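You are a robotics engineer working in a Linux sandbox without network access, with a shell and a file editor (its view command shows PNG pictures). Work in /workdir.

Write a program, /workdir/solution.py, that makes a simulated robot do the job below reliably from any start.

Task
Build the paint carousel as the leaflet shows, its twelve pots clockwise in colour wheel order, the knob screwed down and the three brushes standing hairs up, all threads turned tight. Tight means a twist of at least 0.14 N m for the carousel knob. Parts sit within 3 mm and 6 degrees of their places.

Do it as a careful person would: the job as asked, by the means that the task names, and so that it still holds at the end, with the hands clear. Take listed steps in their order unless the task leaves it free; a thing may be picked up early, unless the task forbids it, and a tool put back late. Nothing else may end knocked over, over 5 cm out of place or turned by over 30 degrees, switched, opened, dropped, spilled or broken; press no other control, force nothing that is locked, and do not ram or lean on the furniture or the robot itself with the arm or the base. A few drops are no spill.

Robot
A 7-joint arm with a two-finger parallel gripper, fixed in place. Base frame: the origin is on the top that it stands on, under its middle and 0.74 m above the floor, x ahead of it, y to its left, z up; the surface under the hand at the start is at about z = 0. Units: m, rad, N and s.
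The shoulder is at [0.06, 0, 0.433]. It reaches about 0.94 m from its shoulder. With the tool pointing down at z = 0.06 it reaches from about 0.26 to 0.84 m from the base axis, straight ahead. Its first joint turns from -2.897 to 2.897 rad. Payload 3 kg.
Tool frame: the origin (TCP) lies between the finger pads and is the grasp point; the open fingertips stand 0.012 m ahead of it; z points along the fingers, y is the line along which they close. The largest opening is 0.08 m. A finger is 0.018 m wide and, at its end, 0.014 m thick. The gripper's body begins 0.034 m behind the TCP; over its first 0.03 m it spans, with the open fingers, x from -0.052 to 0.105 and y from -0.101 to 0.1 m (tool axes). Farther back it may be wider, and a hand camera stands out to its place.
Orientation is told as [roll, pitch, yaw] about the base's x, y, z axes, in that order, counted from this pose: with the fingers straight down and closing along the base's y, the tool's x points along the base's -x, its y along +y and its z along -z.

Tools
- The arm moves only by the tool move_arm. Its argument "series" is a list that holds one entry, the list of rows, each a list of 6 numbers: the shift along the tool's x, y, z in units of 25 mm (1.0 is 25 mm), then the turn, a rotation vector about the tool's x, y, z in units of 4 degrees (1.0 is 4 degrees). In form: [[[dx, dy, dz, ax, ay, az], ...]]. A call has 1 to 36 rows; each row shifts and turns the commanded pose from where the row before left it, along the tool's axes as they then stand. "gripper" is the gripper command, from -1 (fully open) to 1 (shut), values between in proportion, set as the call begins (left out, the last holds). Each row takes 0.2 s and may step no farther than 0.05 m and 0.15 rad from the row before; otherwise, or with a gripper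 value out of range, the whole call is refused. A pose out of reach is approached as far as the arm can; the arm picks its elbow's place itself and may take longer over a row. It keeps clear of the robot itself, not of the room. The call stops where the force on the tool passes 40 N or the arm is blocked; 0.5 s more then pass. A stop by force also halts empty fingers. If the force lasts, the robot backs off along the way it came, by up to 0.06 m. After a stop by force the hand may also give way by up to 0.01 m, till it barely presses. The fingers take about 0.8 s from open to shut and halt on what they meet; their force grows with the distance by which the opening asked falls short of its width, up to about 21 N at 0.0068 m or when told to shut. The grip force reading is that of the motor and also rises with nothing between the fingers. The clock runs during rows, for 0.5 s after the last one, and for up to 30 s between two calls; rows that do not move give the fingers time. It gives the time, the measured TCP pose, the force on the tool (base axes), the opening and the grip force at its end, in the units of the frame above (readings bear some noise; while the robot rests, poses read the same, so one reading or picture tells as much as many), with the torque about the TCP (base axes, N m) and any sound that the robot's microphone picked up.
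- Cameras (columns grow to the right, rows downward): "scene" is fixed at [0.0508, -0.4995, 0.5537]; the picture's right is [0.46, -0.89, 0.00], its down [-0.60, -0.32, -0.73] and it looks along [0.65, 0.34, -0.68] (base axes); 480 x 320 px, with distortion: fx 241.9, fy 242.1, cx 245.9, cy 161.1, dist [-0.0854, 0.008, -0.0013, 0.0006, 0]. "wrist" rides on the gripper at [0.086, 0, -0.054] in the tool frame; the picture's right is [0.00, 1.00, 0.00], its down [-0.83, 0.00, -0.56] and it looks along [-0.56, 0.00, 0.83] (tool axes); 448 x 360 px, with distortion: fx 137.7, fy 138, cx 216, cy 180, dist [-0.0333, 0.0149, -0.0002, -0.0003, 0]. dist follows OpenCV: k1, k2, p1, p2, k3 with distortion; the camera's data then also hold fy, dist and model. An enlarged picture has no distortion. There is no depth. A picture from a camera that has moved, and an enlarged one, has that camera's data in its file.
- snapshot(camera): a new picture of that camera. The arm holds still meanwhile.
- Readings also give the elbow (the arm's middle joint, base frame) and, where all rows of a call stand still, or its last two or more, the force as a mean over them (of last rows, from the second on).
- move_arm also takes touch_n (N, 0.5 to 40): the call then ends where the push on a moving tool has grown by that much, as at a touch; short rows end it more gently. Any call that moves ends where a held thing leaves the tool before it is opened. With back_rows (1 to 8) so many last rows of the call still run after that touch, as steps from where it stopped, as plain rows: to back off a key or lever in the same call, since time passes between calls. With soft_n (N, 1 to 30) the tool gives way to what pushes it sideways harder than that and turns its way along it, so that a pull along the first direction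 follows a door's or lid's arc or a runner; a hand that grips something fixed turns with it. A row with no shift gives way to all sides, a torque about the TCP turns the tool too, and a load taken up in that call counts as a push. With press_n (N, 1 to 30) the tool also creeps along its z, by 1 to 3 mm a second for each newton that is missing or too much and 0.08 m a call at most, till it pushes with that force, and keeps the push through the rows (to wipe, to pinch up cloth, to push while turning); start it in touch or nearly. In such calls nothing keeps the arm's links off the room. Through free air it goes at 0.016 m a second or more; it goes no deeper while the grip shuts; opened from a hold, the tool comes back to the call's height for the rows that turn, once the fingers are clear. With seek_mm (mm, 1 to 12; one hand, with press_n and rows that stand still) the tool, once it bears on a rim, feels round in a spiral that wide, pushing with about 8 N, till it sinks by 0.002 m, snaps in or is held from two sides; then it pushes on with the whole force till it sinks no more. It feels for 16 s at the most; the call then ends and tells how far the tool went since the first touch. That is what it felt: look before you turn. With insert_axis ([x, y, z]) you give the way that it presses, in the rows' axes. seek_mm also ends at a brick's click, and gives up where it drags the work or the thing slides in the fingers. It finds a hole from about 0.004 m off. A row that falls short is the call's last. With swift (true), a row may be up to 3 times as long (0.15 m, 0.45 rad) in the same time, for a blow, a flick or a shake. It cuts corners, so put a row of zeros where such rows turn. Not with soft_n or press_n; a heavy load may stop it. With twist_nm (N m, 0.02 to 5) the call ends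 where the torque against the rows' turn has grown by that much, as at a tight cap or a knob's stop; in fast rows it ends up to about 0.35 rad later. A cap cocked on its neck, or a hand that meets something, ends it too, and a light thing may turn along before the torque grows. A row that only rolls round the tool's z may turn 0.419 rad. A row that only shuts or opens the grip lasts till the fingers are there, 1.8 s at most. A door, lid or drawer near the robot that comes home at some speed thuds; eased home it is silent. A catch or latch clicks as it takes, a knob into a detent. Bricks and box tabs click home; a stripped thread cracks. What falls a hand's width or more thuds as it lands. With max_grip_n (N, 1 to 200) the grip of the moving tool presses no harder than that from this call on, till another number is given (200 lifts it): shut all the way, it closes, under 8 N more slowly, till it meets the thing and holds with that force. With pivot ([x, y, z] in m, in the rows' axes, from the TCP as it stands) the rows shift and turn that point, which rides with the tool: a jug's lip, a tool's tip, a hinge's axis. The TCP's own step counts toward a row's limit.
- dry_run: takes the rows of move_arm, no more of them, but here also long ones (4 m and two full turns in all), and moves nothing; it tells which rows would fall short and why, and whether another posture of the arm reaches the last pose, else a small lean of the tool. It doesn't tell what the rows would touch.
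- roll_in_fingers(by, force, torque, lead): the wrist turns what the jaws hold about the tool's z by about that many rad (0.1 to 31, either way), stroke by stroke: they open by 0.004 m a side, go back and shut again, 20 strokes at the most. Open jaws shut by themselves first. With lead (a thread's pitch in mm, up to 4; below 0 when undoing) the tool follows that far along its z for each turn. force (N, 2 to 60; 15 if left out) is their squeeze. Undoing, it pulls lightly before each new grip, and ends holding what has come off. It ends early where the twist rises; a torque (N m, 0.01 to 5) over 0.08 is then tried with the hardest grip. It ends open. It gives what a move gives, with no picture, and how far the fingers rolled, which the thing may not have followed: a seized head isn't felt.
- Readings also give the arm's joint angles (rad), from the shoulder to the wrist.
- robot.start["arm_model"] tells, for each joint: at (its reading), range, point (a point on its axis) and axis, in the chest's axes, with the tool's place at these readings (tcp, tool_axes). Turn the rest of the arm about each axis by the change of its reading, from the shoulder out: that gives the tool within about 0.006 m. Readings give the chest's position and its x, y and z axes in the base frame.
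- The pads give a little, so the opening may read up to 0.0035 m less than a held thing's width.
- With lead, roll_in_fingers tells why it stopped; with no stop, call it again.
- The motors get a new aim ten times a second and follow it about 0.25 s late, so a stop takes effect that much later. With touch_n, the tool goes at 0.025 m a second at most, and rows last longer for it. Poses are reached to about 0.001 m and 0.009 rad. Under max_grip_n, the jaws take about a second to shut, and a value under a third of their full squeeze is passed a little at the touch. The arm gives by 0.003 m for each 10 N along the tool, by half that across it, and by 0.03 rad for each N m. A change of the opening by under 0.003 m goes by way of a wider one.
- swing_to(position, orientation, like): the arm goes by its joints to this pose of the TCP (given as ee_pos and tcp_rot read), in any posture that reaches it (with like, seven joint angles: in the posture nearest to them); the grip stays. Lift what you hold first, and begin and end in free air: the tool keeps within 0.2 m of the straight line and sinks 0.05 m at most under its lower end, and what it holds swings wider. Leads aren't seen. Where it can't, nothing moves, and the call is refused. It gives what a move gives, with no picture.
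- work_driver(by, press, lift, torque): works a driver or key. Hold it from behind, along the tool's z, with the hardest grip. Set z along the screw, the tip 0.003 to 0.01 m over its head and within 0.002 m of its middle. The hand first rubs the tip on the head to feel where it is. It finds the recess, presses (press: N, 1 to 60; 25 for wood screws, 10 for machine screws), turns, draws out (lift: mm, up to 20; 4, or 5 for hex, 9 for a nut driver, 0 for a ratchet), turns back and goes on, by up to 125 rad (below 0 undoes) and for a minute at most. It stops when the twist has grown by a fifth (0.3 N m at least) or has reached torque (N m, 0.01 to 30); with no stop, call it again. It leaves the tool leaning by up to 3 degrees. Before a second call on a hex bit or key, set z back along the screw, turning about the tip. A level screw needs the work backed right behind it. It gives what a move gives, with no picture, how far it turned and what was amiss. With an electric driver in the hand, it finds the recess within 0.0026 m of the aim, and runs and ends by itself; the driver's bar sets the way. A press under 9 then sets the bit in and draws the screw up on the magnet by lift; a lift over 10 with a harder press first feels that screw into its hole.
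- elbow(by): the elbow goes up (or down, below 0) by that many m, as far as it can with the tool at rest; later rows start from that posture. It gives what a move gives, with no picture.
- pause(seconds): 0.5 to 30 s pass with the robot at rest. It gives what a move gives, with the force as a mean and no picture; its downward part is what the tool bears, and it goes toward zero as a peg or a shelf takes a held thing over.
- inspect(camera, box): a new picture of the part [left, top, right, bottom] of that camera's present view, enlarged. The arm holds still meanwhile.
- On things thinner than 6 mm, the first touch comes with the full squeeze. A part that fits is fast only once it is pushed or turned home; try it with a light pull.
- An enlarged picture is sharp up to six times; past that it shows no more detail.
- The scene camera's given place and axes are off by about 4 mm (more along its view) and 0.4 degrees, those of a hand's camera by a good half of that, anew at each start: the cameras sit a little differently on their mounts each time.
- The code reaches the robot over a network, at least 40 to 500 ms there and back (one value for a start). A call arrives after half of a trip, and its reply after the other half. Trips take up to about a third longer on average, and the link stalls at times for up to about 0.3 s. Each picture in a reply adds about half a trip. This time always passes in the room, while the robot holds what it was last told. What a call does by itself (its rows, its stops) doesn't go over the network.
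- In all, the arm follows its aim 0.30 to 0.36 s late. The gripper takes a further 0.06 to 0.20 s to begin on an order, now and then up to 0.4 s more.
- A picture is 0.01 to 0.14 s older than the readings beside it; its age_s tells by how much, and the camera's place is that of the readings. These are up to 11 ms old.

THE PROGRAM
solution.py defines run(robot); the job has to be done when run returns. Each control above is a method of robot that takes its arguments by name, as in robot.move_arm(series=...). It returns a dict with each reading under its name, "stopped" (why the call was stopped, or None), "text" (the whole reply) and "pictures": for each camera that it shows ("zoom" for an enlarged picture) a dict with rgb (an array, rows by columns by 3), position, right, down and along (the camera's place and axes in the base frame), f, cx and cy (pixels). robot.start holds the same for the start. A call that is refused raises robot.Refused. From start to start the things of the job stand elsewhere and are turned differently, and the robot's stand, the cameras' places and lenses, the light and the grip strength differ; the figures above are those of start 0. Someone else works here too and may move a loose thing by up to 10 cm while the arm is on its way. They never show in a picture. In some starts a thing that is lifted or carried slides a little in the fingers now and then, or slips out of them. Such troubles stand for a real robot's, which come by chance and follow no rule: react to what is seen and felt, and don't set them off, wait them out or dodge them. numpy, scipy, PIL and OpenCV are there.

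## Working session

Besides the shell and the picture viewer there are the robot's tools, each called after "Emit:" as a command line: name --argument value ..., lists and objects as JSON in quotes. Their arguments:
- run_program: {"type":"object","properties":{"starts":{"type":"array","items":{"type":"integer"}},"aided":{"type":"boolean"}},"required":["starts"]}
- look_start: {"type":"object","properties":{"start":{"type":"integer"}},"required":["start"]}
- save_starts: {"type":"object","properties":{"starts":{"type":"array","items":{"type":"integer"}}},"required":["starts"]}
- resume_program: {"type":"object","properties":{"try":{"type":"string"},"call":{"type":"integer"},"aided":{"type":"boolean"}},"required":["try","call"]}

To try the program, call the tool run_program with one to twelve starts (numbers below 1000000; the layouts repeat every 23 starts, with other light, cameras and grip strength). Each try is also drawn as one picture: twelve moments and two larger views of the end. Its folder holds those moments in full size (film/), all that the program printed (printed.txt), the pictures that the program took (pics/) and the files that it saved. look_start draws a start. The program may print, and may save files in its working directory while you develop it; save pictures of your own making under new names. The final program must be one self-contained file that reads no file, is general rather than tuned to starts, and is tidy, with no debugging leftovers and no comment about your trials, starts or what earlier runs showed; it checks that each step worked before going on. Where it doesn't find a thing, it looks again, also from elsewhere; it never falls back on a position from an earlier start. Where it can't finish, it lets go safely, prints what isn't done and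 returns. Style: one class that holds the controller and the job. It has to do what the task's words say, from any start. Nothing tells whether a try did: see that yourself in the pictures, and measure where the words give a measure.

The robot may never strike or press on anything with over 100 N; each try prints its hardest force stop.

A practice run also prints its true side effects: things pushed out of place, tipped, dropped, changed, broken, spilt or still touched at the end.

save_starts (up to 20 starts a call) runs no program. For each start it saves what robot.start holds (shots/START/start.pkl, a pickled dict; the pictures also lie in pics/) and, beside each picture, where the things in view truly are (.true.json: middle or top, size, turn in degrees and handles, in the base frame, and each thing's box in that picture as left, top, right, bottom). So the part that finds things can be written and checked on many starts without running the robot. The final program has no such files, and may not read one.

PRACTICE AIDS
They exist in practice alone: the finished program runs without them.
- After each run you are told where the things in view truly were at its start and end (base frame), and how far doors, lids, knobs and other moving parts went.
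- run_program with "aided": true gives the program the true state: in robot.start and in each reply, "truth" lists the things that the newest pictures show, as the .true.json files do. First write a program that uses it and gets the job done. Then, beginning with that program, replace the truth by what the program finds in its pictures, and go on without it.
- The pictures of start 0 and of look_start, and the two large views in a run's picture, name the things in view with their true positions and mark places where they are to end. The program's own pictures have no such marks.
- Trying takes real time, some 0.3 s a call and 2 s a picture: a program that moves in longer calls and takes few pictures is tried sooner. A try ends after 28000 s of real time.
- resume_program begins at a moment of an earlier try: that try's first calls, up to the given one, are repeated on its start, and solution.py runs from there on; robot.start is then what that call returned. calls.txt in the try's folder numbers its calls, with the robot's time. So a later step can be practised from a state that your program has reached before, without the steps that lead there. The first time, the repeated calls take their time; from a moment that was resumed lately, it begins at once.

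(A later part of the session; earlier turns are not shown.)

View /workdir/view/m.png

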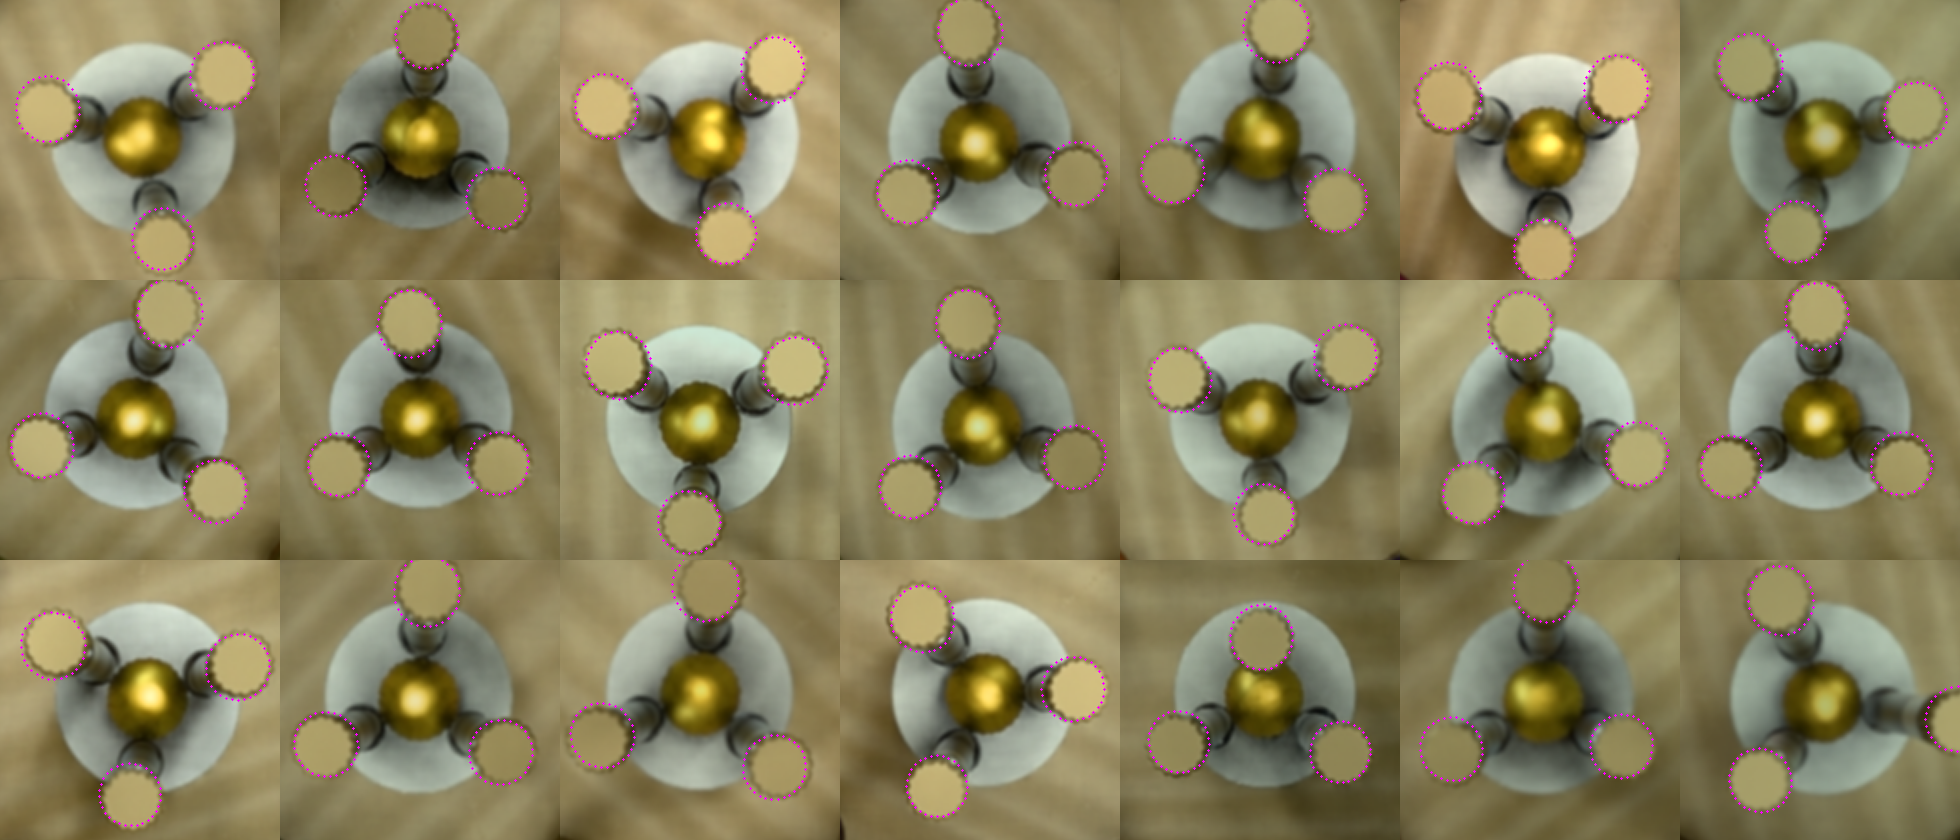

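```bash
cd /workdir; wc -l src/*.py; cat src/60_job.py
```

```text
    96 src/10_head.py
   204 src/20_geometry.py
    31 src/25_class.py
   102 src/27_arm.py
   200 src/30_sight.py
   498 src/40_measure.py
   156 src/45_search.py
   362 src/50_move.py
   393 src/60_job.py
  2042 total

    # ------------------------------------------------------------ handling parts

    def take(self, part, plan_taking):
        """Picks a part up in the way that plan_taking gives; False if there is none."""
        form = part.shape
        for attempt in range(5):
            plan = plan_taking()
            if plan is None:
                return False
            self.set_jaws(plan.hold.opening)
            self.travel(plan.empty[-1])
            if attempt < 2 and self.follow_moves():
                continue
            facing = part.facing
            self.measure_part(part)
            yaw = plan.pose[3] + (plan.hold.yaw is not None) * wrap(part.facing - facing)
            pose = grip_poses(form, plan.hold, part.xy, part.z, yaw)[0]
            way_in = np.array([pose, *(plan.empty + (pose - plan.pose))])
            if self.pose_gaps(way_in, plan.hold.opening, skip=[part.name]).min() > .002:
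                break
        else:
            raise RuntimeError(f"the {part.name} does not keep still")
        if np.linalg.norm(self.pose - plan.empty[-1]) > .03:
            self.travel(way_in[-1])
        self.settle(way_in[-1])
        self.go_in(way_in)
        self.settle(pose)
        self.grip(part)
        turn, origin = stance(form, part.xy, part.z, plan.hold.tilt, self.pose[3])
        self.hold = changed(plan.hold, offset=(self.tcp - origin) @ turn * [1, 0, 1],
                            lean=self.pose[4] - plan.hold.tilt, sweep=0., outline=None)
        self.held, part.state = part, "held"
        self.way_back = list(plan.full + (pose - plan.pose))
        if part.kind != "brush":
            self.learn_hold(True)
        lift = min(form.free, plan.full[0][2] - plan.pose[2])
        self.follow(self.line(self.pose, pose + [0, 0, lift, 0, 0], .006))
        self.back_out()
        return True

    def grip(self, part):
        """Shuts the jaws hard, and makes sure by their opening that they have the part."""
        opening = self.opening
        self.set_jaws(0)
        if abs(self.opening + .0007 - 2 * part.shape.grip[0]) > .003:
            part.state = "lost"
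            self.set_jaws(opening)
            raise RuntimeError(f"the jaws missed the {part.name}")

    def go_in(self, corners):
        """Feels its way through these corners, from the last to the first, and notes them for the way back."""
        self.way_back = [corners[-1]]
        for corner in corners[-2::-1]:
            if not self.feel(corner, .01) and np.linalg.norm(self.tcp - corner[:3]) > .002:
                raise RuntimeError("the hand touched something on its way in")
            self.way_back.insert(0, corner)

    def back_out(self):
        """Leaves a tight place by the corners that were noted on the way in."""
        while self.way_back:
            if self.way_back[0][2] > self.tcp[2] - .003:
                self.go(self.way_back[0])
            self.way_back.pop(0)

    def pose_for(self, xy, z, yaw):
        """The pose that has the held part's lowest point at this place."""
        return grip_poses(self.held.shape, self.hold, xy, z, yaw)[0]

    def underside(self):
        return self.tcp[2] - self.pose_for(self.tcp[:2], 0, 0)[2]

    def bring(self, plan_leaving):
        """Carries the held part over the place where it is to be left; returns the plan for that."""
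        for _ in range(4):
            plan = plan_leaving(self.hold)
            if plan is None:
                raise RuntimeError(f"the hand cannot leave the {self.held.name} as it now holds it")
            self.travel(plan.full[-1])
            if not self.measure_hold():
                break
        self.hold.tilt = plan.hold.tilt
        self.go_in(plan.full)
        return plan

    def insert(self, plan, rim, depth):
        """Lowers the held part past a rim that may catch it."""
        firm, yaw = self.held.kind in SEATS, plan.pose[3]
        hover, misses = rim + (.024 if self.held.kind == "brush" else .005), 0
        for _ in range(8):
            aim = plan.xy + .0012 * (misses > 1 and not firm) * heading(yaw + misses * np.pi / 2)
            for z in (hover + .007, hover):
                if not self.feel(self.pose_for(aim, z, yaw)) and self.underside() > hover + .009:
                    raise RuntimeError(f"something is in the way of the {self.held.name}")
            if self.measure_hold():
                continue
            self.feel(self.pose_for(aim, rim - depth - .001, yaw), .002, 4. + 2 * (misses > 0 and not firm))
            if self.underside() > rim - depth + .0012 and not self.measure_hold() and firm:
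                self.seek()
            if self.underside() < rim - depth + .0012:
                return
            misses += 1
        raise RuntimeError(f"the {self.held.name} does not go in")

    def lower(self, z, seated):
        """Lowers the held part straight down to a height; if it is to be seated there, till it bears."""
        def step_to(height):
            return self.pose + np.r_[.00015 * np.array(self.reading["ft_force"][:2]), height - self.underside(), 0, 0]

        on_post, in_hole, stalls = self.held.kind in SEATS and z > .02, self.held.kind == "brush" and z > .02, 0
        for _ in range(14):
            before = self.underside()
            if before < z + .005 or self.feel(step_to(z + .004 * seated), force=6. + 3 * stalls * on_post):
                break
            if on_post and abs(self.underside() - POST.shoulder) < .005:
                self.seek()
            elif self.underside() > before - .003:
                stalls += 1
                if stalls > 1 + 2 * on_post:
                    break
        if self.underside() > z + .007:
            self.measure_hold()
        if self.underside() > z + .007:
            raise RuntimeError(f"the {self.held.name} is held up on its way down")
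        for _ in range(3 * seated):
            before = self.underside()
            self.feel(step_to(z - (.005 if in_hole else .002)), .0015, 3.)
            if not z + .0008 < self.underside() < before - .0005:
                break
        if in_hole and self.underside() < z - .0035:
            raise RuntimeError(f"the {self.held.name} has missed its hole")

    def release(self, plan, z, state):
        """Lets the held part go where it is, and leaves it."""
        part, self.held = self.held, None
        part.xy, part.z, part.tilt, part.state = plan.xy, z, 0., state
        shift = np.r_[self.tcp[:2] - plan.pose[:2], 0, self.pose[3:] - plan.pose[3:]]
        self.way_back = [corner + shift for corner in plan.empty]
        self.set_jaws(self.jaw_opening(part))
        self.follow(self.line(self.pose, self.pose + [0, 0, .012 * (len(plan.empty) == 1), 0, 0], .006))
        self.back_out()

    def put_down(self, spots):
        """Leaves the held part on the table at the first of these spots that the hand can use."""
        part = self.held
        plan = self.bring(lambda hold: self.plan_rest(part, hold, spots))
        self.lower(plan.z, plan.z < .001)
        self.release(plan, 0., "loose")
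        if abs(plan.hold.tilt) > 1 or not self.sits(part, part.xy, 0., .008):
            part.state = "lost"

    def move_aside(self, part):
        """Carries a part to an open place on the table, and sets it upright as far as the hand can."""
        def plan_leaving(hold):
            return self.plan_rest(part, hold, spots[:3])

        spots = self.free_spots(part, part.xy)
        if self.take(part, lambda: self.plan_move(part, UPRIGHT, plan_leaving) or self.plan_tight(part, plan_leaving)):
            self.put_down(spots)
            return
        part.state = "lost"
        if not (part.tilt and self.fetch(part, spots)):
            raise RuntimeError(f"the hand cannot get at the {part.name}")

    def fetch(self, part, spots):
        """Brings a lying part that allows no proper grip into the open, gripped askew; False if it cannot."""
        def plan_leaving(hold):
            return next(filter(None, (self.plan_drop(lump, hold, xy, 0) for xy in spots)), None)

        radius, half = part.shape.radius, np.hypot(part.shape.radius, part.shape.height / 2)
        lump = changed(part, tilt=0., shape=shape([(half, 0), (half, 2 * radius)], grip=(half, radius), free=.008))
        taking = half < JAW_SPAN / 2 and self.plan_move(lump, UPRIGHT, plan_leaving)
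        if not taking:
            return False
        leaving = plan_leaving(taking.hold)
        self.set_jaws(taking.hold.opening)
        self.travel(taking.empty[-1])
        self.go_in([taking.pose, *taking.empty])
        self.held, self.hold, self.way_back, part.xy = lump, taking.hold, taking.full, None
        self.set_jaws(0)
        self.back_out()
        self.travel(leaving.full[-1])
        self.go_in(leaving.full)
        self.lower(leaving.z, True)
        part.xy, part.z = leaving.xy, 0.
        self.release(leaving, 0., "lost")
        return True

    # ------------------------------------------------------------ the job

    def make_room(self):
        """Moves away the parts that the turntable would land on, cover or hem in."""
        def in_the_way(part):
            away = np.linalg.norm(part.xy - self.foot.xy)
            if not .14 + part.shape.face[0] < away < .25:
                return away < .25
            self.reserved = [(*self.foot.xy, .128, SEATS["turntable"], .08)]
            plan = self.plan_move(part, UPRIGHT, lambda hold: Record(cost=0))
            self.reserved = []
            return plan is None or plan.cost > 5

        for _ in range(8):
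            self.measure_post()
            crowding = [part for part in self.parts.values()
                        if part.state == "loose" and part.kind not in ("turntable", "brush") and in_the_way(part)]
            if not crowding:
                return
            self.move_aside(max(crowding, key=lambda part: part.shape.face[1]))
        raise RuntimeError("there is no room for the turntable")

    def plan_turn(self, turn, lift):
        """The pot by which the hand can draw the turntable round by this angle, and the hand's poses; or None."""
        turns = np.linspace(0, turn, 12)
        mounted = [pot for pot in self.pots if pot.state == "mounted"]
        for pot in sorted(mounted, key=lambda pot: pot.xy @ self.leaflet.back):
            hold, opening = next(self.holds(pot, [0.])), self.jaw_opening(pot)
            places = self.foot.xy + [turn_z(angle)[:2, :2] @ (pot.xy - self.foot.xy) for angle in turns]
            for _, pose in self.grips(pot, hold, pot.xy, pot.z)[:8]:
                way = grip_poses(pot.shape, hold, places, pot.z, pose[3] + turns)
                joints, reached = self.inverse(way)
                gap = min(self.pose_gaps(way, opening, skip=WHEEL).min(), self.arm_gaps(joints).min())
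                if (reached.all() and gap > .008
                        and all(self.leads_up([end + lift], opening, None, WHEEL) for end in way[[0, -1]])):
                    return pot, way
        return None

    def free_pocket(self, pot):
        """Turns the turntable if a pot's pocket is hemmed in between its neighbours and the leaflet."""
        xy, lift = self.pockets[list(WHEEL).index(pot.name)], np.array([0, 0, .05, 0, 0])
        aside = np.arctan2((xy - self.foot.xy) @ self.leaflet.along, (xy - self.foot.xy) @ self.leaflet.back)
        plan = self.plan_drop(pot, next(self.holds(changed(pot, tilt=0.), [0.])), xy, POCKETS.floor)
        hemmed_in = abs(aside) < .65 and (plan is None or plan.cost > 4)
        turning = hemmed_in and self.plan_turn(np.copysign(.9, aside) - aside, lift)
        if turning:
            other, way = turning
            self.set_jaws(self.jaw_opening(other))
            self.travel(way[0] + lift)
            self.settle(way[0] + lift)
            self.go_in([way[0], way[0] + lift])
            self.grip(other)
            self.follow(way[1:], touch_n=8.)
            self.way_back = [self.pose + lift]
            self.set_jaws(self.jaw_opening(other))
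            self.back_out()
            self.measure_post()
            self.read_wheel()

    def hardest_hole(self, brush):
        """The empty hole of the block that would be hardest to fill once the others are."""
        def cost(xy):
            self.reserved = [(*other, .006, BRUSH_HOLES.floor, BRUSH_HOLES.floor + brush.shape.height)
                             for other in self.holes if other is not xy]
            plans = [self.plan_drop(brush, hold, xy, BRUSH_HOLES.floor) for hold in holds]
            self.reserved = []
            return min((plan.cost + 3 * rank for rank, plan in enumerate(plans) if plan), default=np.inf)

        holds = list(self.holds(changed(brush, tilt=0., z=brush.shape.rest), UPRIGHT[:5]))
        return max(self.holes, key=cost)

    def place_for(self, part):
        """Measures where a part belongs: xy, the height of its underside there, and the rim that it must pass."""
        if part.kind == "pot":
            if self.pockets is None:
                self.read_wheel()
            self.free_pocket(part)
            return self.pockets[list(WHEEL).index(part.name)], POCKETS.floor, POCKETS.rim
        if part.kind == "brush":
            self.read_block()
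            return self.hardest_hole(part), BRUSH_HOLES.floor, BRUSH_HOLES.rim
        if part.kind == "turntable":
            self.make_room()
        elif part.kind in ("washer", "sleeve"):
            self.measure_post()
        return self.foot.xy, SEATS[part.kind], POST.top

    def mount(self, part):
        """Puts a part in its place; one that stands or lies awkwardly is first set up in the open."""
        def plan_leaving(hold):
            if part.kind != "knob":
                return self.plan_drop(part, hold, xy, seat)
            return self.plan_drop(part, hold, xy, seat + .003) if abs(hold.lean) < .06 else None

        xy, seat, rim = self.place_for(part)
        overturned = part.tilt > 1 and part.shape.printed
        if overturned or not self.take(part, lambda: self.plan_move(part, part.shape.leans, plan_leaving)):
            self.move_aside(part)
            return
        plan = self.bring(plan_leaving)
        self.insert(plan, rim, .003 if part.kind == "knob" else .0055)
        if part.kind == "knob":
            self.held, part.state, part.xy, part.z, part.tilt = None, "mounted", xy, seat, 0.
            self.screw_down(part)
            return
        self.lower(plan.z, plan.z < seat + .001)
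        self.release(plan, seat, "mounted")
        if part.kind == "pot":
            self.read_wheel()
        elif not self.sits(part, xy, seat):
            part.state = "lost"
        if part.state != "mounted":
            raise RuntimeError(f"the {part.name} does not sit in its place")

    def screw_down(self, knob):
        """Lets the knob settle on the post, runs it down its thread and turns it tight."""
        self.set_jaws(self.jaw_opening(knob))
        self.settle(np.r_[knob.xy, self.pose[2:]])
        for _ in range(6):
            height = self.tcp[2]
            reading = self.read(self.robot.roll_in_fingers(by=15, force=30, torque=.19, lead=POST.lead_mm))
            if reading["stopped"] or self.tcp[2] > height - .001:
                break
        self.tighten(knob)

    def tighten(self, knob):
        """Turns the knob on in small steps with the hardest grip, until the wrist feels that it is tight."""
        pose = np.r_[self.foot.xy, knob.z + knob.shape.grip[1] + .001, bearing(self.foot.xy) + .5, 0]
        self.set_jaws(self.jaw_opening(knob))
        self.back_out()
        self.way_back = [pose + [0, 0, .05, 0, 0]]
        self.travel(self.way_back[0])
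        self.feel(pose)
        self.grip(knob)
        twists = [0., 0.]
        while len(twists) < 30 and self.twist < POST.tight + .06:
            twists.append(self.read(self.robot.move_arm(series=[[[0, 0, 0, 0, 0, .4]]]))["ft_torque"][2])
            self.twist = max(self.twist, np.mean(twists[-3:]))
        self.set_jaws(self.jaw_opening(knob))
        self.back_out()
        if not self.sits(knob, knob.xy, knob.z):
            self.twist = 0.
            raise RuntimeError("the knob is not down on the block")

    def undone(self):
        """The parts whose steps are still to be done, in the leaflet's order."""
        return [part for part in self.parts.values()
                if part.state != "mounted" or part.kind == "knob" and self.twist < POST.tight + .01]

    def step(self, part):
        """Does the next thing that a part needs."""
        part.tries += 1
        if part.kind == "foot":
            self.get_bearings(part.tries)
        elif part.state == "lost":
            part.sought = True
            self.find(part)
            part.sought = False
        elif part.state == "loose":
            self.mount(part)
        else:
            self.tighten(part)

    def recover(self):
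        """After a setback: backs out, frees the hand and measures the carousel afresh."""
        self.back_out()
        if self.held:
            self.put_down(self.free_spots(self.held, self.tcp[:2]))
        if self.foot.state == "mounted":
            self.measure_post()
        if self.parts["turntable"].state == "mounted":
            self.read_wheel()

    def let_go(self):
        """Sets down whatever is still held right where it is, and lifts the hand clear."""
        part, self.held, self.way_back = self.held, None, []
        if part:
            self.feel(np.r_[self.tcp[:2], .015, self.pose[3:]])
            part.state, part.xy = "lost", self.tcp[:2]
            self.set_jaws(self.jaw_opening(part))
        self.feel(np.r_[self.tcp[:2], max(self.tcp[2], .33), self.pose[3:]], force=10.)

    def build(self):
        """Works through the leaflet, going back to any step that has come undone."""
        setbacks = 0
        while self.undone() and self.undone()[0].tries < MAX_TRIES and setbacks < MAX_TRIES:
            try:
                if setbacks > 2:
                    self.let_go()
                if setbacks:
                    self.recover()
                setbacks, undone = 0, self.undone()
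                self.step(next((part for part in undone if part.state == "lost" and not part.sought), undone[0]))
                if not self.undone():
                    self.read_wheel()
            except (RuntimeError, self.robot.Refused) as error:
                print(f"Setback: {error}")
                setbacks += 1
        self.let_go()
        names = ", ".join(part.name for part in self.undone())
        print(f"Not done: {names}." if names else f"The carousel is built; the knob took {self.twist:.2f} N m.")


def run(robot):
    CarouselBuilder(robot).build()
```

```bash
cd /workdir; cat src/40_measure.py
```

```text
    # ------------------------------------------------------------ measuring

    def snap(self, points=None, margin=0.):
        """A wrist picture, enlarged about these points and a margin round them, or of the whole view."""
        size, optics = np.array([448, 360]), self.optics
        low, half = np.zeros(2), size / 2
        if points is not None:
            local = ((np.atleast_2d(points) - self.tcp) @ self.axes - CAMERA) @ CAMERA_AXES.T
            depth = np.maximum(local[:, 2:], .02)
            pixels = local[:, :2] / depth * optics["f"] + [optics["cx"], optics["cy"]]
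            room = margin * np.linalg.norm(local, axis=1, keepdims=True) / depth**2 * optics["f"]
            first, last = np.clip((pixels - room).min(0), 0, size), np.clip((pixels + room).max(0), 0, size)
            half = size / 2 * np.clip(((last - first) / size).max(), 1 / 6, 1)
            low = np.clip((first + last) / 2 - half, 0, size - 2 * half)
        box = [int(round(edge)) for edge in (*low, *(low + 2 * half))]
        return self.make_view(self.robot.inspect(camera="wrist", box=box)["pictures"]["zoom"])

    def edges(self, view, points, tangents, reach, lens=None):
        """The strongest edge across the outline near each point: pixels, normals, weights."""
        pixels = self.project(view, points, lens)
        along = self.project(view, points + 1e-4 * tangents, lens) - pixels
        along /= np.linalg.norm(along, axis=1, keepdims=True) + 1e-12
        normals = np.c_[along[:, 1], -along[:, 0]]
        steps = np.arange(-reach - 1, reach + 1.01, .5)
        profile = 0
        for shift in (-1, 0, 1):
            where = np.float32(pixels[:, None] + shift * along[:, None] + steps[:, None] * normals[:, None])
            profile += cv2.remap(view.rgb, where[..., 0], where[..., 1], cv2.INTER_LINEAR,
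                                 borderMode=cv2.BORDER_REPLICATE) / 3
        slope = np.linalg.norm(profile[:, 2:] - profile[:, :-2], axis=2) / (profile[:, 1:-1].mean(2) + 60)
        steps, rows = steps[1:-1], np.arange(len(points))
        best = 1 + np.argmax((slope * np.exp(-.5 * (steps / reach)**2))[:, 1:-1], 1)
        before, peak, after = (slope[rows, best + k] for k in (-1, 0, 1))
        offsets = steps[best] + .5 * np.clip(.5 * (before - after) / np.minimum(before - 2 * peak + after, -1e-9), -1, 1)
        index = np.int32(np.clip(pixels.round(), 0, np.array(view.clear.shape[::-1]) - 1))
        visible = view.clear[index[:, 1], index[:, 0]] > 0
        weights = visible * (peak >= before) * (peak >= after) * np.minimum(peak / .05, 1)
        return Record(pixels=pixels + offsets[:, None] * normals, normals=normals, weights=weights,
                      offsets=offsets, visible=visible)

    def edge_score(self, view, points, tangents, width):
        """How strongly the picture changes across each of many outlines, 0 to 1."""
        pixels = self.project(view, points)
        along = self.project(view, points + 1e-4 * tangents) - pixels
        across = along[..., ::-1] * [1, -1] / (np.linalg.norm(along, axis=-1, keepdims=True) + 1e-12)
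        width = max(1., width * view.f / np.linalg.norm(points.mean((0, 1)) - view.position))
        rgb = cv2.GaussianBlur(view.rgb, (0, 0), width / 2)
        left, right = (cv2.remap(rgb, np.float32(pixels + side * across), None, cv2.INTER_LINEAR,
                                 borderMode=cv2.BORDER_REPLICATE) for side in (-width, width))
        slope = np.linalg.norm(left - right, axis=-1) / ((left + right).mean(-1) / 2 + 60)
        visible = cv2.remap(view.clear, np.float32(pixels), None, cv2.INTER_NEAREST)
        return (np.tanh(slope / .25) * visible).sum(-1) / np.maximum(visible.sum(-1), .6 * points.shape[1])

    def fit(self, views, outlines, place, guess, reaches=(.002, .001, .0005), spread=None, free_lens=False):
        """Moves an outline onto the edges in the views.

        place(x) gives the outline's turn and shift for the unknowns x; with free_lens the last
        six of them are the camera's offset.  spread holds them near the guess.  Returns x and
        the share of the visible outline that lies on an edge.
        """
        x = guess = np.array(guess, float)

        def lens(x):
            return x[-6:] if free_lens else self.lens

        def posed(x):
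            turn, shift = place(x)
            return [(points @ turn.T + shift, tangents @ turn.T) for points, tangents in outlines]

        def find(x, reach):
            return [self.edges(view, points, tangents, max(2., round(reach * scale)), lens(x))
                    for view, (points, tangents), scale in zip(views, posed(x), scales)]

        def misses(x):
            rows = [((self.project(view, points, lens(x)) - edge.pixels) * edge.normals).sum(1) * edge.weights
                    for view, (points, _), edge in zip(views, posed(x), found)]
            return np.concatenate(rows + ([] if spread is None else [(x - guess) / spread]))

        scales = [view.f / np.linalg.norm(points.mean(0) - view.position)
                  for view, (points, _) in zip(views, posed(x))]
        for reach in reaches:
            found = find(x, reach)
            x = least_squares(misses, x, loss="cauchy", x_scale=1e-3, max_nfev=12,
                              f_scale=max(.6, reach * np.mean(scales) / 4)).x
        support = [np.sum(edge.weights * (np.abs(edge.offsets) < max(1.2, .0005 * scale)))
                   / max(edge.visible.sum(), 20) for edge, scale in zip(find(x, .001), scales)]
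        return x, min(support)

    def colour_share(self, view, part, turn, shifts):
        """For each shift of a part, how much of its upper side shows the part's colour there."""
        form, up, colour = part.shape, turn[2], part.colour
        if abs(up[2]) > (.99 if part.kind == "brush" else .7):
            patch = np.vstack([circle([0, 0, form.face[1] * (up[2] > 0)], form.face[0] * share,
                                      np.arange(count) * 2 * np.pi / count) for share, count in ((.5, 8), (.8, 16))])
        else:
            length, colour = (HANDLE.length, HANDLE.colour) if part.kind == "brush" else (form.height, colour)
            patch = np.vstack([circle([0, 0, z], form.grip[0], np.arctan2(up[1], up[0]) + np.array([-.5, 0, .5]))
                               for z in length * np.array([.06, .12, .3, .5, .7, .78, .86, .94])])
        pixels = np.float32(self.project(view, shifts[:, None] + patch @ turn.T))
        match = colour_match(cv2.cvtColor(view.rgb, cv2.COLOR_RGB2HSV), colour)
        match, visible = (cv2.remap(layer, pixels, None, cv2.INTER_NEAREST) for layer in (match, view.clear))
        return (match * visible).sum(1) / np.maximum(visible.sum(1), 10)

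    def outline_in(self, view, part):
        """A part's outline in a view, in its own frame; of a standing brush, the upper end alone."""
        turn, shift = part_frame(part)
        points, tangents = outline(part.shape, (self.eye(view)[0] - shift) @ turn)
        shown = points[:, 2] >= (.08 if part.kind == "brush" and not part.tilt else -1)
        return points[shown], tangents[shown]

    def slide_onto(self, views, part, window):
        """The part, shifted within a window to where edges and colour fit it best, with that score."""
        turn, shift = part_frame(part)
        steps = np.mgrid[-window:window:21j, -window:window:21j, :1].reshape(3, -1).T
        scores = 1
        for view in views:
            points, tangents = self.outline_in(view, part)
            colour = self.colour_share(view, part, turn, shift + steps)
            scores *= (colour > .3) * np.minimum(colour, .8) * self.edge_score(
                view, points @ turn.T + (shift + steps)[:, None], tangents @ turn.T, window / 10)
        return changed(part, xy=part.xy + steps[np.argmax(scores), :2], score=scores.max())

    def fit_part(self, views, part, reach, free):
        """The part as it best meets the edges, with its support; unless free, height and tilt are kept."""
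        form, (turn, shift) = part.shape, part_frame(part)
        half = np.array([0, 0, form.height / 2])

        def place(x):
            turned = Rotation.from_rotvec(x[3:]).as_matrix() @ turn
            return turned, shift + turn @ half + x[:3] - turned @ half

        spread = [1, 1, .001, .03, .03, .03] if free else [1, 1, 1e-7, 1e-6, 1e-6, .05 if part.tilt else 1e-6]
        x, support = self.fit(views, [self.outline_in(view, part) for view in views], place, np.zeros(6),
                              (reach,) * (1 + 2 * free) + (.001, .0005), spread)
        turned, moved = place(x)
        found = changed(part, xy=part.xy + x[:2], facing=np.arctan2(turned[1, 2], turned[0, 2]), score=support)
        if free:
            tilt = np.arccos(turned[2, 2].clip(-1, 1))
            z = moved[2] - stance(form, found.xy, 0, tilt)[1][2]
            square = round(tilt / (np.pi / 2)) * np.pi / 2
            found.tilt = square if abs(tilt - square) * max(form.radius, form.height / 2) < .002 else tilt
            found.z = part.z if z < part.z + .003 else z
        return found

    def locate(self, views, guesses, window=.012, free=False):
        """The best of some guesses at how a part stands or lies, made exact; None if none shows."""
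        guesses = sorted((self.slide_onto(views, guess, window) for guess in guesses), key=lambda guess: -guess.score)
        found = [self.fit_part(views, guess, max(window / 8, .0015), free) for guess in guesses[:6] if guess.score > 0]
        return max((part for part in found if part.score > .35), key=lambda part: part.score, default=None)

    @staticmethod
    def adopt(part, found):
        """Takes a measured place as the part's own."""
        part.xy, part.z, part.tilt, part.facing, part.state = found.xy, found.z, found.tilt, found.facing, "loose"
        if part.z == part.shape.rest > 0 and not part.tilt:
            part.home = part.xy

    def sharpen(self, views, part, window=.012):
        """The part as measured in the view that shows it best; None if it does not show there."""
        def quality(view):
            point = np.r_[part.xy, part.z + part.shape.face[1]]
            column, row = np.int32(self.project(view, point))
            shown = 0 <= row < len(view.clear) and 0 <= column < view.clear.shape[1] and view.clear[row, column]
            return shown * view.f / np.linalg.norm(point - view.position)**3

        return self.locate([max(views, key=quality)], [part], window)

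    def calibrate(self):
        """Finds the camera's offset on its mount from views all round the brush block."""
        block, views, places = self.parts["block"], [], []
        for k, turn in enumerate(np.linspace(-1.5, 3.2, 6)):
            lean, height, back = (.35, .17, 0) if k % 2 else (0, .27, .1)
            try:
                self.look_down(block.xy, height, lean, back, turn)
            except RuntimeError:
                continue
            view = self.snap(np.r_[block.xy, .04], .05)
            found = self.find_parts([view], [block], (block.xy - .07, block.xy + .07))
            if found:
                views.append(view)
                places.append(found["block"])
        if len(views) < 4:
            raise RuntimeError("the brush block was not seen from enough sides")
        rim = ring_outline([[0, 0, block.shape.height]], block.shape.radius)
        x, support = self.fit(views, [rim] * len(views), lambda x: (np.eye(3), np.r_[x[:2], 0]),
                              np.r_[np.mean(places, 0), self.lens],
                              (.012, .008, .005, .003, .002, .001, .0005, .0005),
                              np.r_[1, 1, [.004] * 3, .006, .006, 1e-5], free_lens=True)
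        if support < .4:
            raise RuntimeError("the views of the brush block disagree")
        block.xy, self.lens = x[:2], x[2:]

    def fit_leaflet(self, views):
        """Fits the leaflet's lower and side edges exactly."""
        sheet = self.leaflet
        along, up = np.r_[sheet.along, 0], np.r_[LEAFLET.run * sheet.back, LEAFLET.top]
        steps = np.linspace(.04, .96, 40)[:, None]
        shown = joined(((steps - .5) * LEAFLET.width * along, np.tile(along, (40, 1))),
                       *[(side * LEAFLET.width * along + steps * up, np.tile(up, (40, 1))) for side in (-.5, .5)])

        def place(x):
            return turn_z(x[2]), np.r_[sheet.middle + x[0] * sheet.back + x[1] * sheet.along, 0]

        views = sorted(views, key=lambda view: np.linalg.norm(view.position[:2] - sheet.middle))[:12]
        starts = np.mgrid[-.012:.0121:.004, -.06:.0601:.004, :1].reshape(3, -1).T
        points = shown[0] + np.array([place(x)[1] for x in starts])[:, None]
        best = starts[np.argmax(sum(self.edge_score(view, points, shown[1], .004) for view in views))]
        x, _ = self.fit(views, [shown] * len(views), place, best, (.008, .005, .003, .002), (.01, .01, .02))
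        turn, shift = place(x)
        self.leaflet = Record(middle=shift[:2], back=turn[:2, :2] @ sheet.back, along=turn[:2, :2] @ sheet.along,
                              half=LEAFLET.width / 2 + .001)

    def follow_moves(self):
        """Looks round, and goes after any standing part that seems moved; True if the hand did go."""
        view = self.snap()
        self.hide_tall(view)
        middle, went = view.position[:2], False
        near = [part for part in self.standing() if np.linalg.norm(part.xy - middle) < .4 and part.z < .02]
        for name, xy in self.find_parts([view], near, (middle - .3, middle + .3), .6).items():
            part = self.parts[name]
            if (.015 < np.linalg.norm(xy - part.xy) < .15
                    and self.colour_share(view, part, np.eye(3), np.r_[part.xy, part.z][None]) < .3):
                self.look_down(xy, .3)
                close = self.snap(np.c_[[xy, part.xy], [part.z] * 2], part.shape.radius + .04)
                self.hide_tall(close)
                self.adopt(part, self.locate([close], [changed(part, xy=xy), part], .024) or part)
                went = True
        return went

    def hide_fixtures(self, view):
        """Hides the arm's stand and, once it is bare, the washer's peg in a view."""
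        self.hide(view, box_skin(STAND.low, STAND.high, .03))
        washer = self.parts["washer"]
        if washer.state == "mounted" and washer.home is not None:
            self.hide(view, ring_outline([[*washer.home, z] for z in (0, PEG.top)], PEG.radius)[0])

    def hide_brushes(self, view):
        """Hides the brushes that stand in the block."""
        for brush in self.brushes:
            if brush.state == "mounted":
                self.hide_part(view, brush)

    def hide_tall(self, view):
        """Hides the fixtures, the held part and the growing carousel in a view."""
        self.hide_fixtures(view)
        if self.held:
            self.hide(view, self.load() @ self.axes.T + self.tcp, .002)
        for part in self.parts.values():
            if part.state == "mounted":
                self.hide_part(view, part)

    def hide_part(self, view, part, above=-1.):
        """Hides those pieces of a part that reach above a height."""
        turn, shift = part_frame(part)
        for radius, z0, z1 in part.shape.solids:
            points = ring_outline([[0, 0, z0], [0, 0, z1]], radius + .002)[0] @ turn.T + shift
            if points[:, 2].max() > above:
                self.hide(view, points)

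    def hide_others(self, view, part):
        """Hides all that is known, bar one part and the broad discs that it may lie on."""
        sheet = self.leaflet
        self.hide_fixtures(view)
        self.hide(view, np.array([[*sheet.middle + side * sheet.half * sheet.along + up * LEAFLET.run * sheet.back,
                                   up * LEAFLET.top] for side in (-1, 1) for up in (0, 1)]))
        for other in self.parts.values():
            if other.state in ("loose", "mounted") and other is not part:
                self.hide_part(view, other, {"foot": .03, "turntable": other.z + .02}.get(other.kind, -1.))

    def measure_post(self):
        """Finds the post from above, and what now lies around it; searches wider if it has been moved."""
        foot = self.foot
        self.look_down(foot.xy, .3)
        if self.follow_moves():
            self.look_down(foot.xy, .3)
        xy = self.sight_post(foot.xy)
        for base in [self.parts[name] for name in ("block", "turntable", "foot")]:
            if xy is None and base.state == "mounted":
                found = self.find_parts([self.snap(np.r_[foot.xy, 0], .24)], [base], (foot.xy - .27, foot.xy + .27))
                if found:
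                    self.look_down(found[base.name], .3)
                    xy = self.sight_post(found[base.name])
        if xy is None:
            raise RuntimeError("the post does not show")
        shift = xy - foot.xy
        for part in self.parts.values():
            if part.state == "mounted":
                part.xy = part.xy + shift

    def sight_post(self, near):
        """The post's exact place near a guess, by its tip or by the block on it; None if it is not there."""
        block = self.parts["block"]
        marks = [(block.shape.radius, BRUSH_HOLES.rim)] if block.state == "mounted" else self.foot.shape.marks
        view = self.snap(np.r_[near, POST.top], marks[-1][0] + .016)
        points, tangents = joined(*[ring_outline([[0, 0, z]], radius) for radius, z in marks])
        shifts = np.mgrid[-.014:.014:.0005, -.014:.014:.0005, :1].reshape(3, -1).T + np.r_[near, 0]
        rough = shifts[np.argmax(self.edge_score(view, points + shifts[:, None], tangents, .0005))]
        xy, support = self.fit([view], [(points, tangents)], lambda x: (np.eye(3), np.r_[x, 0]), rough[:2],
                               (.0005, .0005))
        return xy if support > .5 else None

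    def measure_part(self, part):
        """Measures a part afresh: from where the hand waits over it or, failing that, from above."""
        turn, shift = part_frame(part)
        points = skin(part.shape) @ turn.T + shift
        points = points[points[:, 2] > points[:, 2].max() - .07]
        for again, least in ((False, .52), (True, 0)):
            if again:
                self.look_down(part.xy, points[:, 2].max() + .17, .2, .06)
            view = self.snap(points, .016)
            view.range = np.linalg.norm(points - view.position, axis=1).max()
            if part.z < .02:
                self.hide_tall(view)
            found = self.locate([view], [part])
            if found and found.score > least:
                self.adopt(part, self.locate([view], [found]) or found)
                return
        part.state = "lost"
        raise RuntimeError(f"the {part.name} is not where it was")

    def view_held(self):
        """An enlarged picture of the held part, and a rule that gives its turn and shift for a hold."""
        part = self.held
        core = np.linalg.norm(skin(part.shape)[:, :2], axis=1) < .05
        view = self.snap(self.load()[core] @ self.axes.T + self.tcp, .014 if part.kind == "brush" else .009)
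        tool = view.axes.T @ CAMERA_AXES
        tcp, tool = view.position - tool @ CAMERA, self.axes

        def place(x):
            turn = tool @ tool_axes(0., x[3]).T
            return turn, tcp - turn @ x[:3]

        return view, place

    def learn_hold(self, resting):
        """Finds where a freshly gripped part is in the hand, and where exactly its edges show.

        If it does not show well where it still rests, that is left for later.
        """
        view, place = self.view_held()
        hold, (eye, axes) = self.hold, self.eye(view)
        x = np.r_[hold.offset, hold.lean]
        for _ in range(1 if resting else 2):
            turn, shift = place(x)
            points, tangents = outline(self.held.shape, (eye - shift) @ turn)
            x, support = self.search_hold(view, place, (points, tangents), x, resting)
        if resting and support < .45:
            return
        if support < .3:
            raise RuntimeError(f"the {self.held.name} does not sit properly in the hand")
        turn, shift = place(x)
        points = points @ turn.T + shift
        depth = (points - eye) @ axes[2] / view.f
        edge = self.edges(view, points, tangents @ turn.T, max(2., round(.0006 / depth.mean())))
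        points += (edge.offsets * depth)[:, None] * edge.normals @ axes[:2]
        self.hold = changed(hold, offset=x[:3], lean=x[3],
                            outline=(((points - shift) @ turn)[edge.weights > .5], tangents[edge.weights > .5]))

    def search_hold(self, view, place, shown, start, resting=False):
        """The offset and lean, near a start, at which the held part's outline meets its edges; and the support.

        While the part still rests on something, its height and tilt are known; once lifted, it tends to sink.
        """
        def doubt(change):
            return np.abs(change) @ [4, 60, 4, .2] + 40 * np.maximum(-change[..., 2], 0) * (not resting)

        if resting:
            level = np.array([np.cos(self.hold.tilt), 0, np.sin(self.hold.tilt), 0])
            changes, spread = np.outer(np.arange(-.004, .0041, .0005), level), np.abs(level) / 1e3 + [0, .0003, 0, 0]
        else:
            tilt = .4 * (self.held.kind in ("pot", "turntable"))
            changes = np.mgrid[-.009:.0121:.001, :1, -.006:.0121:.002, -tilt:tilt + .001:.08].reshape(4, -1).T
            spread = np.array([.003, .0003, .001, .01 if tilt else 1e-4])
        turns, shifts = map(np.array, zip(*map(place, start + changes)))
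        turns = turns.transpose(0, 2, 1)
        scores = self.edge_score(view, shown[0] @ turns + shifts[:, None], shown[1] @ turns, .0007) - doubt(changes)
        fits = [self.fit([view], [shown], place, start + change, (.001, .0005, .0005), spread + 1e-6)
                for change in changes[np.argsort(-scores)[:5]]]
        return max(fits, key=lambda fit: fit[1] - 2 * doubt(fit[0] - start))

    def measure_hold(self):
        """Measures how the held part now sits between the fingers; True if it has slid."""
        if self.held.kind == "brush":
            return self.measure_brush()
        if self.hold.outline is None:
            self.learn_hold(False)
            return True
        view, place = self.view_held()
        start = np.r_[self.hold.offset, self.hold.lean]
        x, support = self.fit([view], [self.hold.outline], place, start, (.0005,), (1, 1, 1e-7, 1e-6))
        if support > .7 and np.linalg.norm(x - start) < .0005:
            return False
        x, support = self.search_hold(view, place, self.hold.outline, start)
        if support < .4:
            raise RuntimeError(f"the {self.held.name} does not sit properly in the hand")
        self.hold = changed(self.hold, offset=x[:3], lean=x[3])
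        return np.linalg.norm((x - start) * [1, 1, 1, self.held.shape.height / 2]) > .0007

    def measure_brush(self):
        """As measure_hold, for a brush: the end of its blue handle tells the slide, its lower tip the lean."""
        view, place = self.view_held()
        x = np.r_[self.hold.offset, self.hold.lean]
        turn, shift = place(x)
        eye = (self.eye(view)[0] - shift) @ turn
        points, tangents = outline(self.held.shape, eye)
        tip, plain = points[:, 2] < .005, changed(view, clear=np.ones_like(view.clear))
        self.hide_brushes(plain)
        slides = np.arange(-.008, .016, .0002)
        line = [self.held.shape.grip[0] * np.sign(eye[0]), 0, HANDLE.length] - np.outer(slides, [0, 0, 1])
        pixels = np.float32(self.project(view, line @ turn.T + shift))[None]
        blue = colour_match(cv2.cvtColor(cv2.remap(view.rgb, pixels, None, cv2.INTER_LINEAR), cv2.COLOR_RGB2HSV),
                            HANDLE.colour)[0]
        end = np.argmin(np.cumsum(blue - .5))
        if 8 < end < len(slides) - 8 and cv2.remap(plain.clear, pixels, None, cv2.INTER_NEAREST).all():
            x[2] += slides[end]
        if place(x)[1][2] > SEATS["knob"] + SHAPES["knob"].height:
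            leans = np.arange(-.09, .091, .003)
            turns, shifts = map(np.array, zip(*[place(x + [0, 0, 0, lean]) for lean in leans]))
            turns = turns.transpose(0, 2, 1)
            scores = self.edge_score(view, points[tip] @ turns + shifts[:, None], tangents[tip] @ turns, .0005)
            rough = x + [0, 0, 0, leans[np.argmax(scores - 2 * np.abs(leans))]]
            exact, support = self.fit([view], [(points[tip], tangents[tip])], place, rough, (.001,),
                                      (1e-6, .001, 1e-6, .05))
            x[3] = exact[3] if support > .5 else x[3]
        self.hold = changed(self.hold, offset=x[:3], lean=x[3])
        return np.linalg.norm(place(x)[1] - shift) > .0015

    def fit_turned(self, view, shown, period):
        """The turn about the post at which an outline centred on it best meets the edges."""
        angles = np.arange(0, period, .0005 / np.linalg.norm(shown[0][:, :2], axis=1).mean())
        turns = np.array([turn_z(angle).T for angle in angles])
        return angles[np.argmax(self.edge_score(view, shown[0] @ turns + np.r_[self.foot.xy, 0],
                                                shown[1] @ turns, .0012))]

    def read_wheel(self):
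        """Looks down on the turntable: finds its pockets, and which pots sit in theirs."""
        self.look_down(self.foot.xy, .43 if any(brush.state == "mounted" for brush in self.brushes) else .3)
        view = self.snap(np.r_[self.foot.xy, .06], .135)
        self.hide_brushes(view)
        top, steps = POCKETS.floor + .046, -np.arange(12) * np.pi / 6
        chart = self.chart([view], top, self.foot.xy - .14, self.foot.xy + .14, .001)
        angles = np.radians(np.arange(360))
        cells = np.int32((.14 + POCKETS.ring * heading(angles)) / .001)
        shows = np.array([disc_response(colour_match(chart.hsv, pot.colour), .017, .001)[cells[:, 1], cells[:, 0]]
                          for pot in self.pots])
        mounted = np.array([pot.state == "mounted" for pot in self.pots])
        if mounted.any():
            total = sum(np.roll(shows[k], 30 * k) for k in np.flatnonzero(mounted))
            angle = angles[np.argmax(total)]
        else:
            pockets = ring_outline(circle([0, 0, POCKETS.rim], POCKETS.ring, steps), POCKETS.radius)
            angle = self.fit_turned(view, pockets, np.pi / 6) + steps
            angle = angle[np.argmax(heading(angle + .3) @ self.leaflet.back)]
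        own = np.int32(np.degrees(angle + steps).round()) % 360
        hidden = cv2.blur(np.float32(chart.seen), (30, 30))[cells[own, 1], cells[own, 0]] < .7
        seated = mounted & (hidden | (shows[np.arange(12), own] > .3))
        centres = circle([0, 0, 0], POCKETS.ring, steps)
        shown = joined(*[ring_outline([centre + [0, 0, top if full else POCKETS.rim]],
                                      .0165 if full else POCKETS.radius) for centre, full in zip(centres, seated)])
        x, support = self.fit([view], [shown], lambda x: (turn_z(x[2]), np.r_[x[:2], 0]),
                              np.r_[self.foot.xy, angle], (.003, .002, .001, .001))
        if support < .3 or np.linalg.norm(x[:2] - self.foot.xy) > .004:
            raise RuntimeError("the turntable's pockets do not show")
        self.pockets = x[:2] + POCKETS.ring * heading(x[2] + steps)
        for k in np.flatnonzero(mounted):
            self.pots[k].xy, self.pots[k].state = self.pockets[k], "mounted" if seated[k] else "lost"

    def read_block(self):
        """Looks down on the mounted block and finds its empty brush holes."""
        self.look_down(self.foot.xy, .3)
        view = self.snap(np.r_[self.foot.xy, BRUSH_HOLES.rim], .04)
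        self.hide_brushes(view)
        steps = np.arange(3) * 2 * np.pi / 3
        holes = ring_outline(circle([0, 0, BRUSH_HOLES.rim], BRUSH_HOLES.ring, steps), BRUSH_HOLES.radius)
        angle = self.fit_turned(view, holes, 2 * np.pi / 3)
        shown = joined(holes, ring_outline([[0, 0, BRUSH_HOLES.rim]], SHAPES["block"].radius))
        x, support = self.fit([view], [shown], lambda x: (turn_z(x[2]), np.r_[x[:2], 0]),
                              np.r_[self.foot.xy, angle])
        if support < .4 or np.linalg.norm(x[:2] - self.foot.xy) > .003:
            raise RuntimeError("the block's holes do not show")
        self.holes = [xy for xy in x[:2] + BRUSH_HOLES.ring * heading(x[2] + steps)
                      if all(np.linalg.norm(xy - brush.xy) > .015 for brush in self.brushes if brush.state == "mounted")]

    def brush_tops(self):
        """Looks down on the mounted brushes: how far the top of each is off its hole, or None if it does not show."""
        form, top = SHAPES["brush"], BRUSH_HOLES.floor + SHAPES["brush"].height
        self.look_down(self.foot.xy, .43)
        view = self.snap(np.r_[self.foot.xy, top], .04)
        points, tangents = ring_outline([[0, 0, top]], form.face[0])
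        offsets = []
        for brush in self.brushes:
            shifts = np.mgrid[-.012:.0121:.0005, -.012:.0121:.0005, :1].reshape(3, -1).T + np.r_[brush.xy, 0]
            scores = (self.edge_score(view, points + shifts[:, None], tangents, .0006)
                      * self.colour_share(view, brush, np.eye(3), shifts + [0, 0, BRUSH_HOLES.floor]))
            offsets.append(shifts[np.argmax(scores), :2] - brush.xy if scores.max() > .2 else None)
            print('  %.2f'%scores.max(),end='')
        return offsets
```

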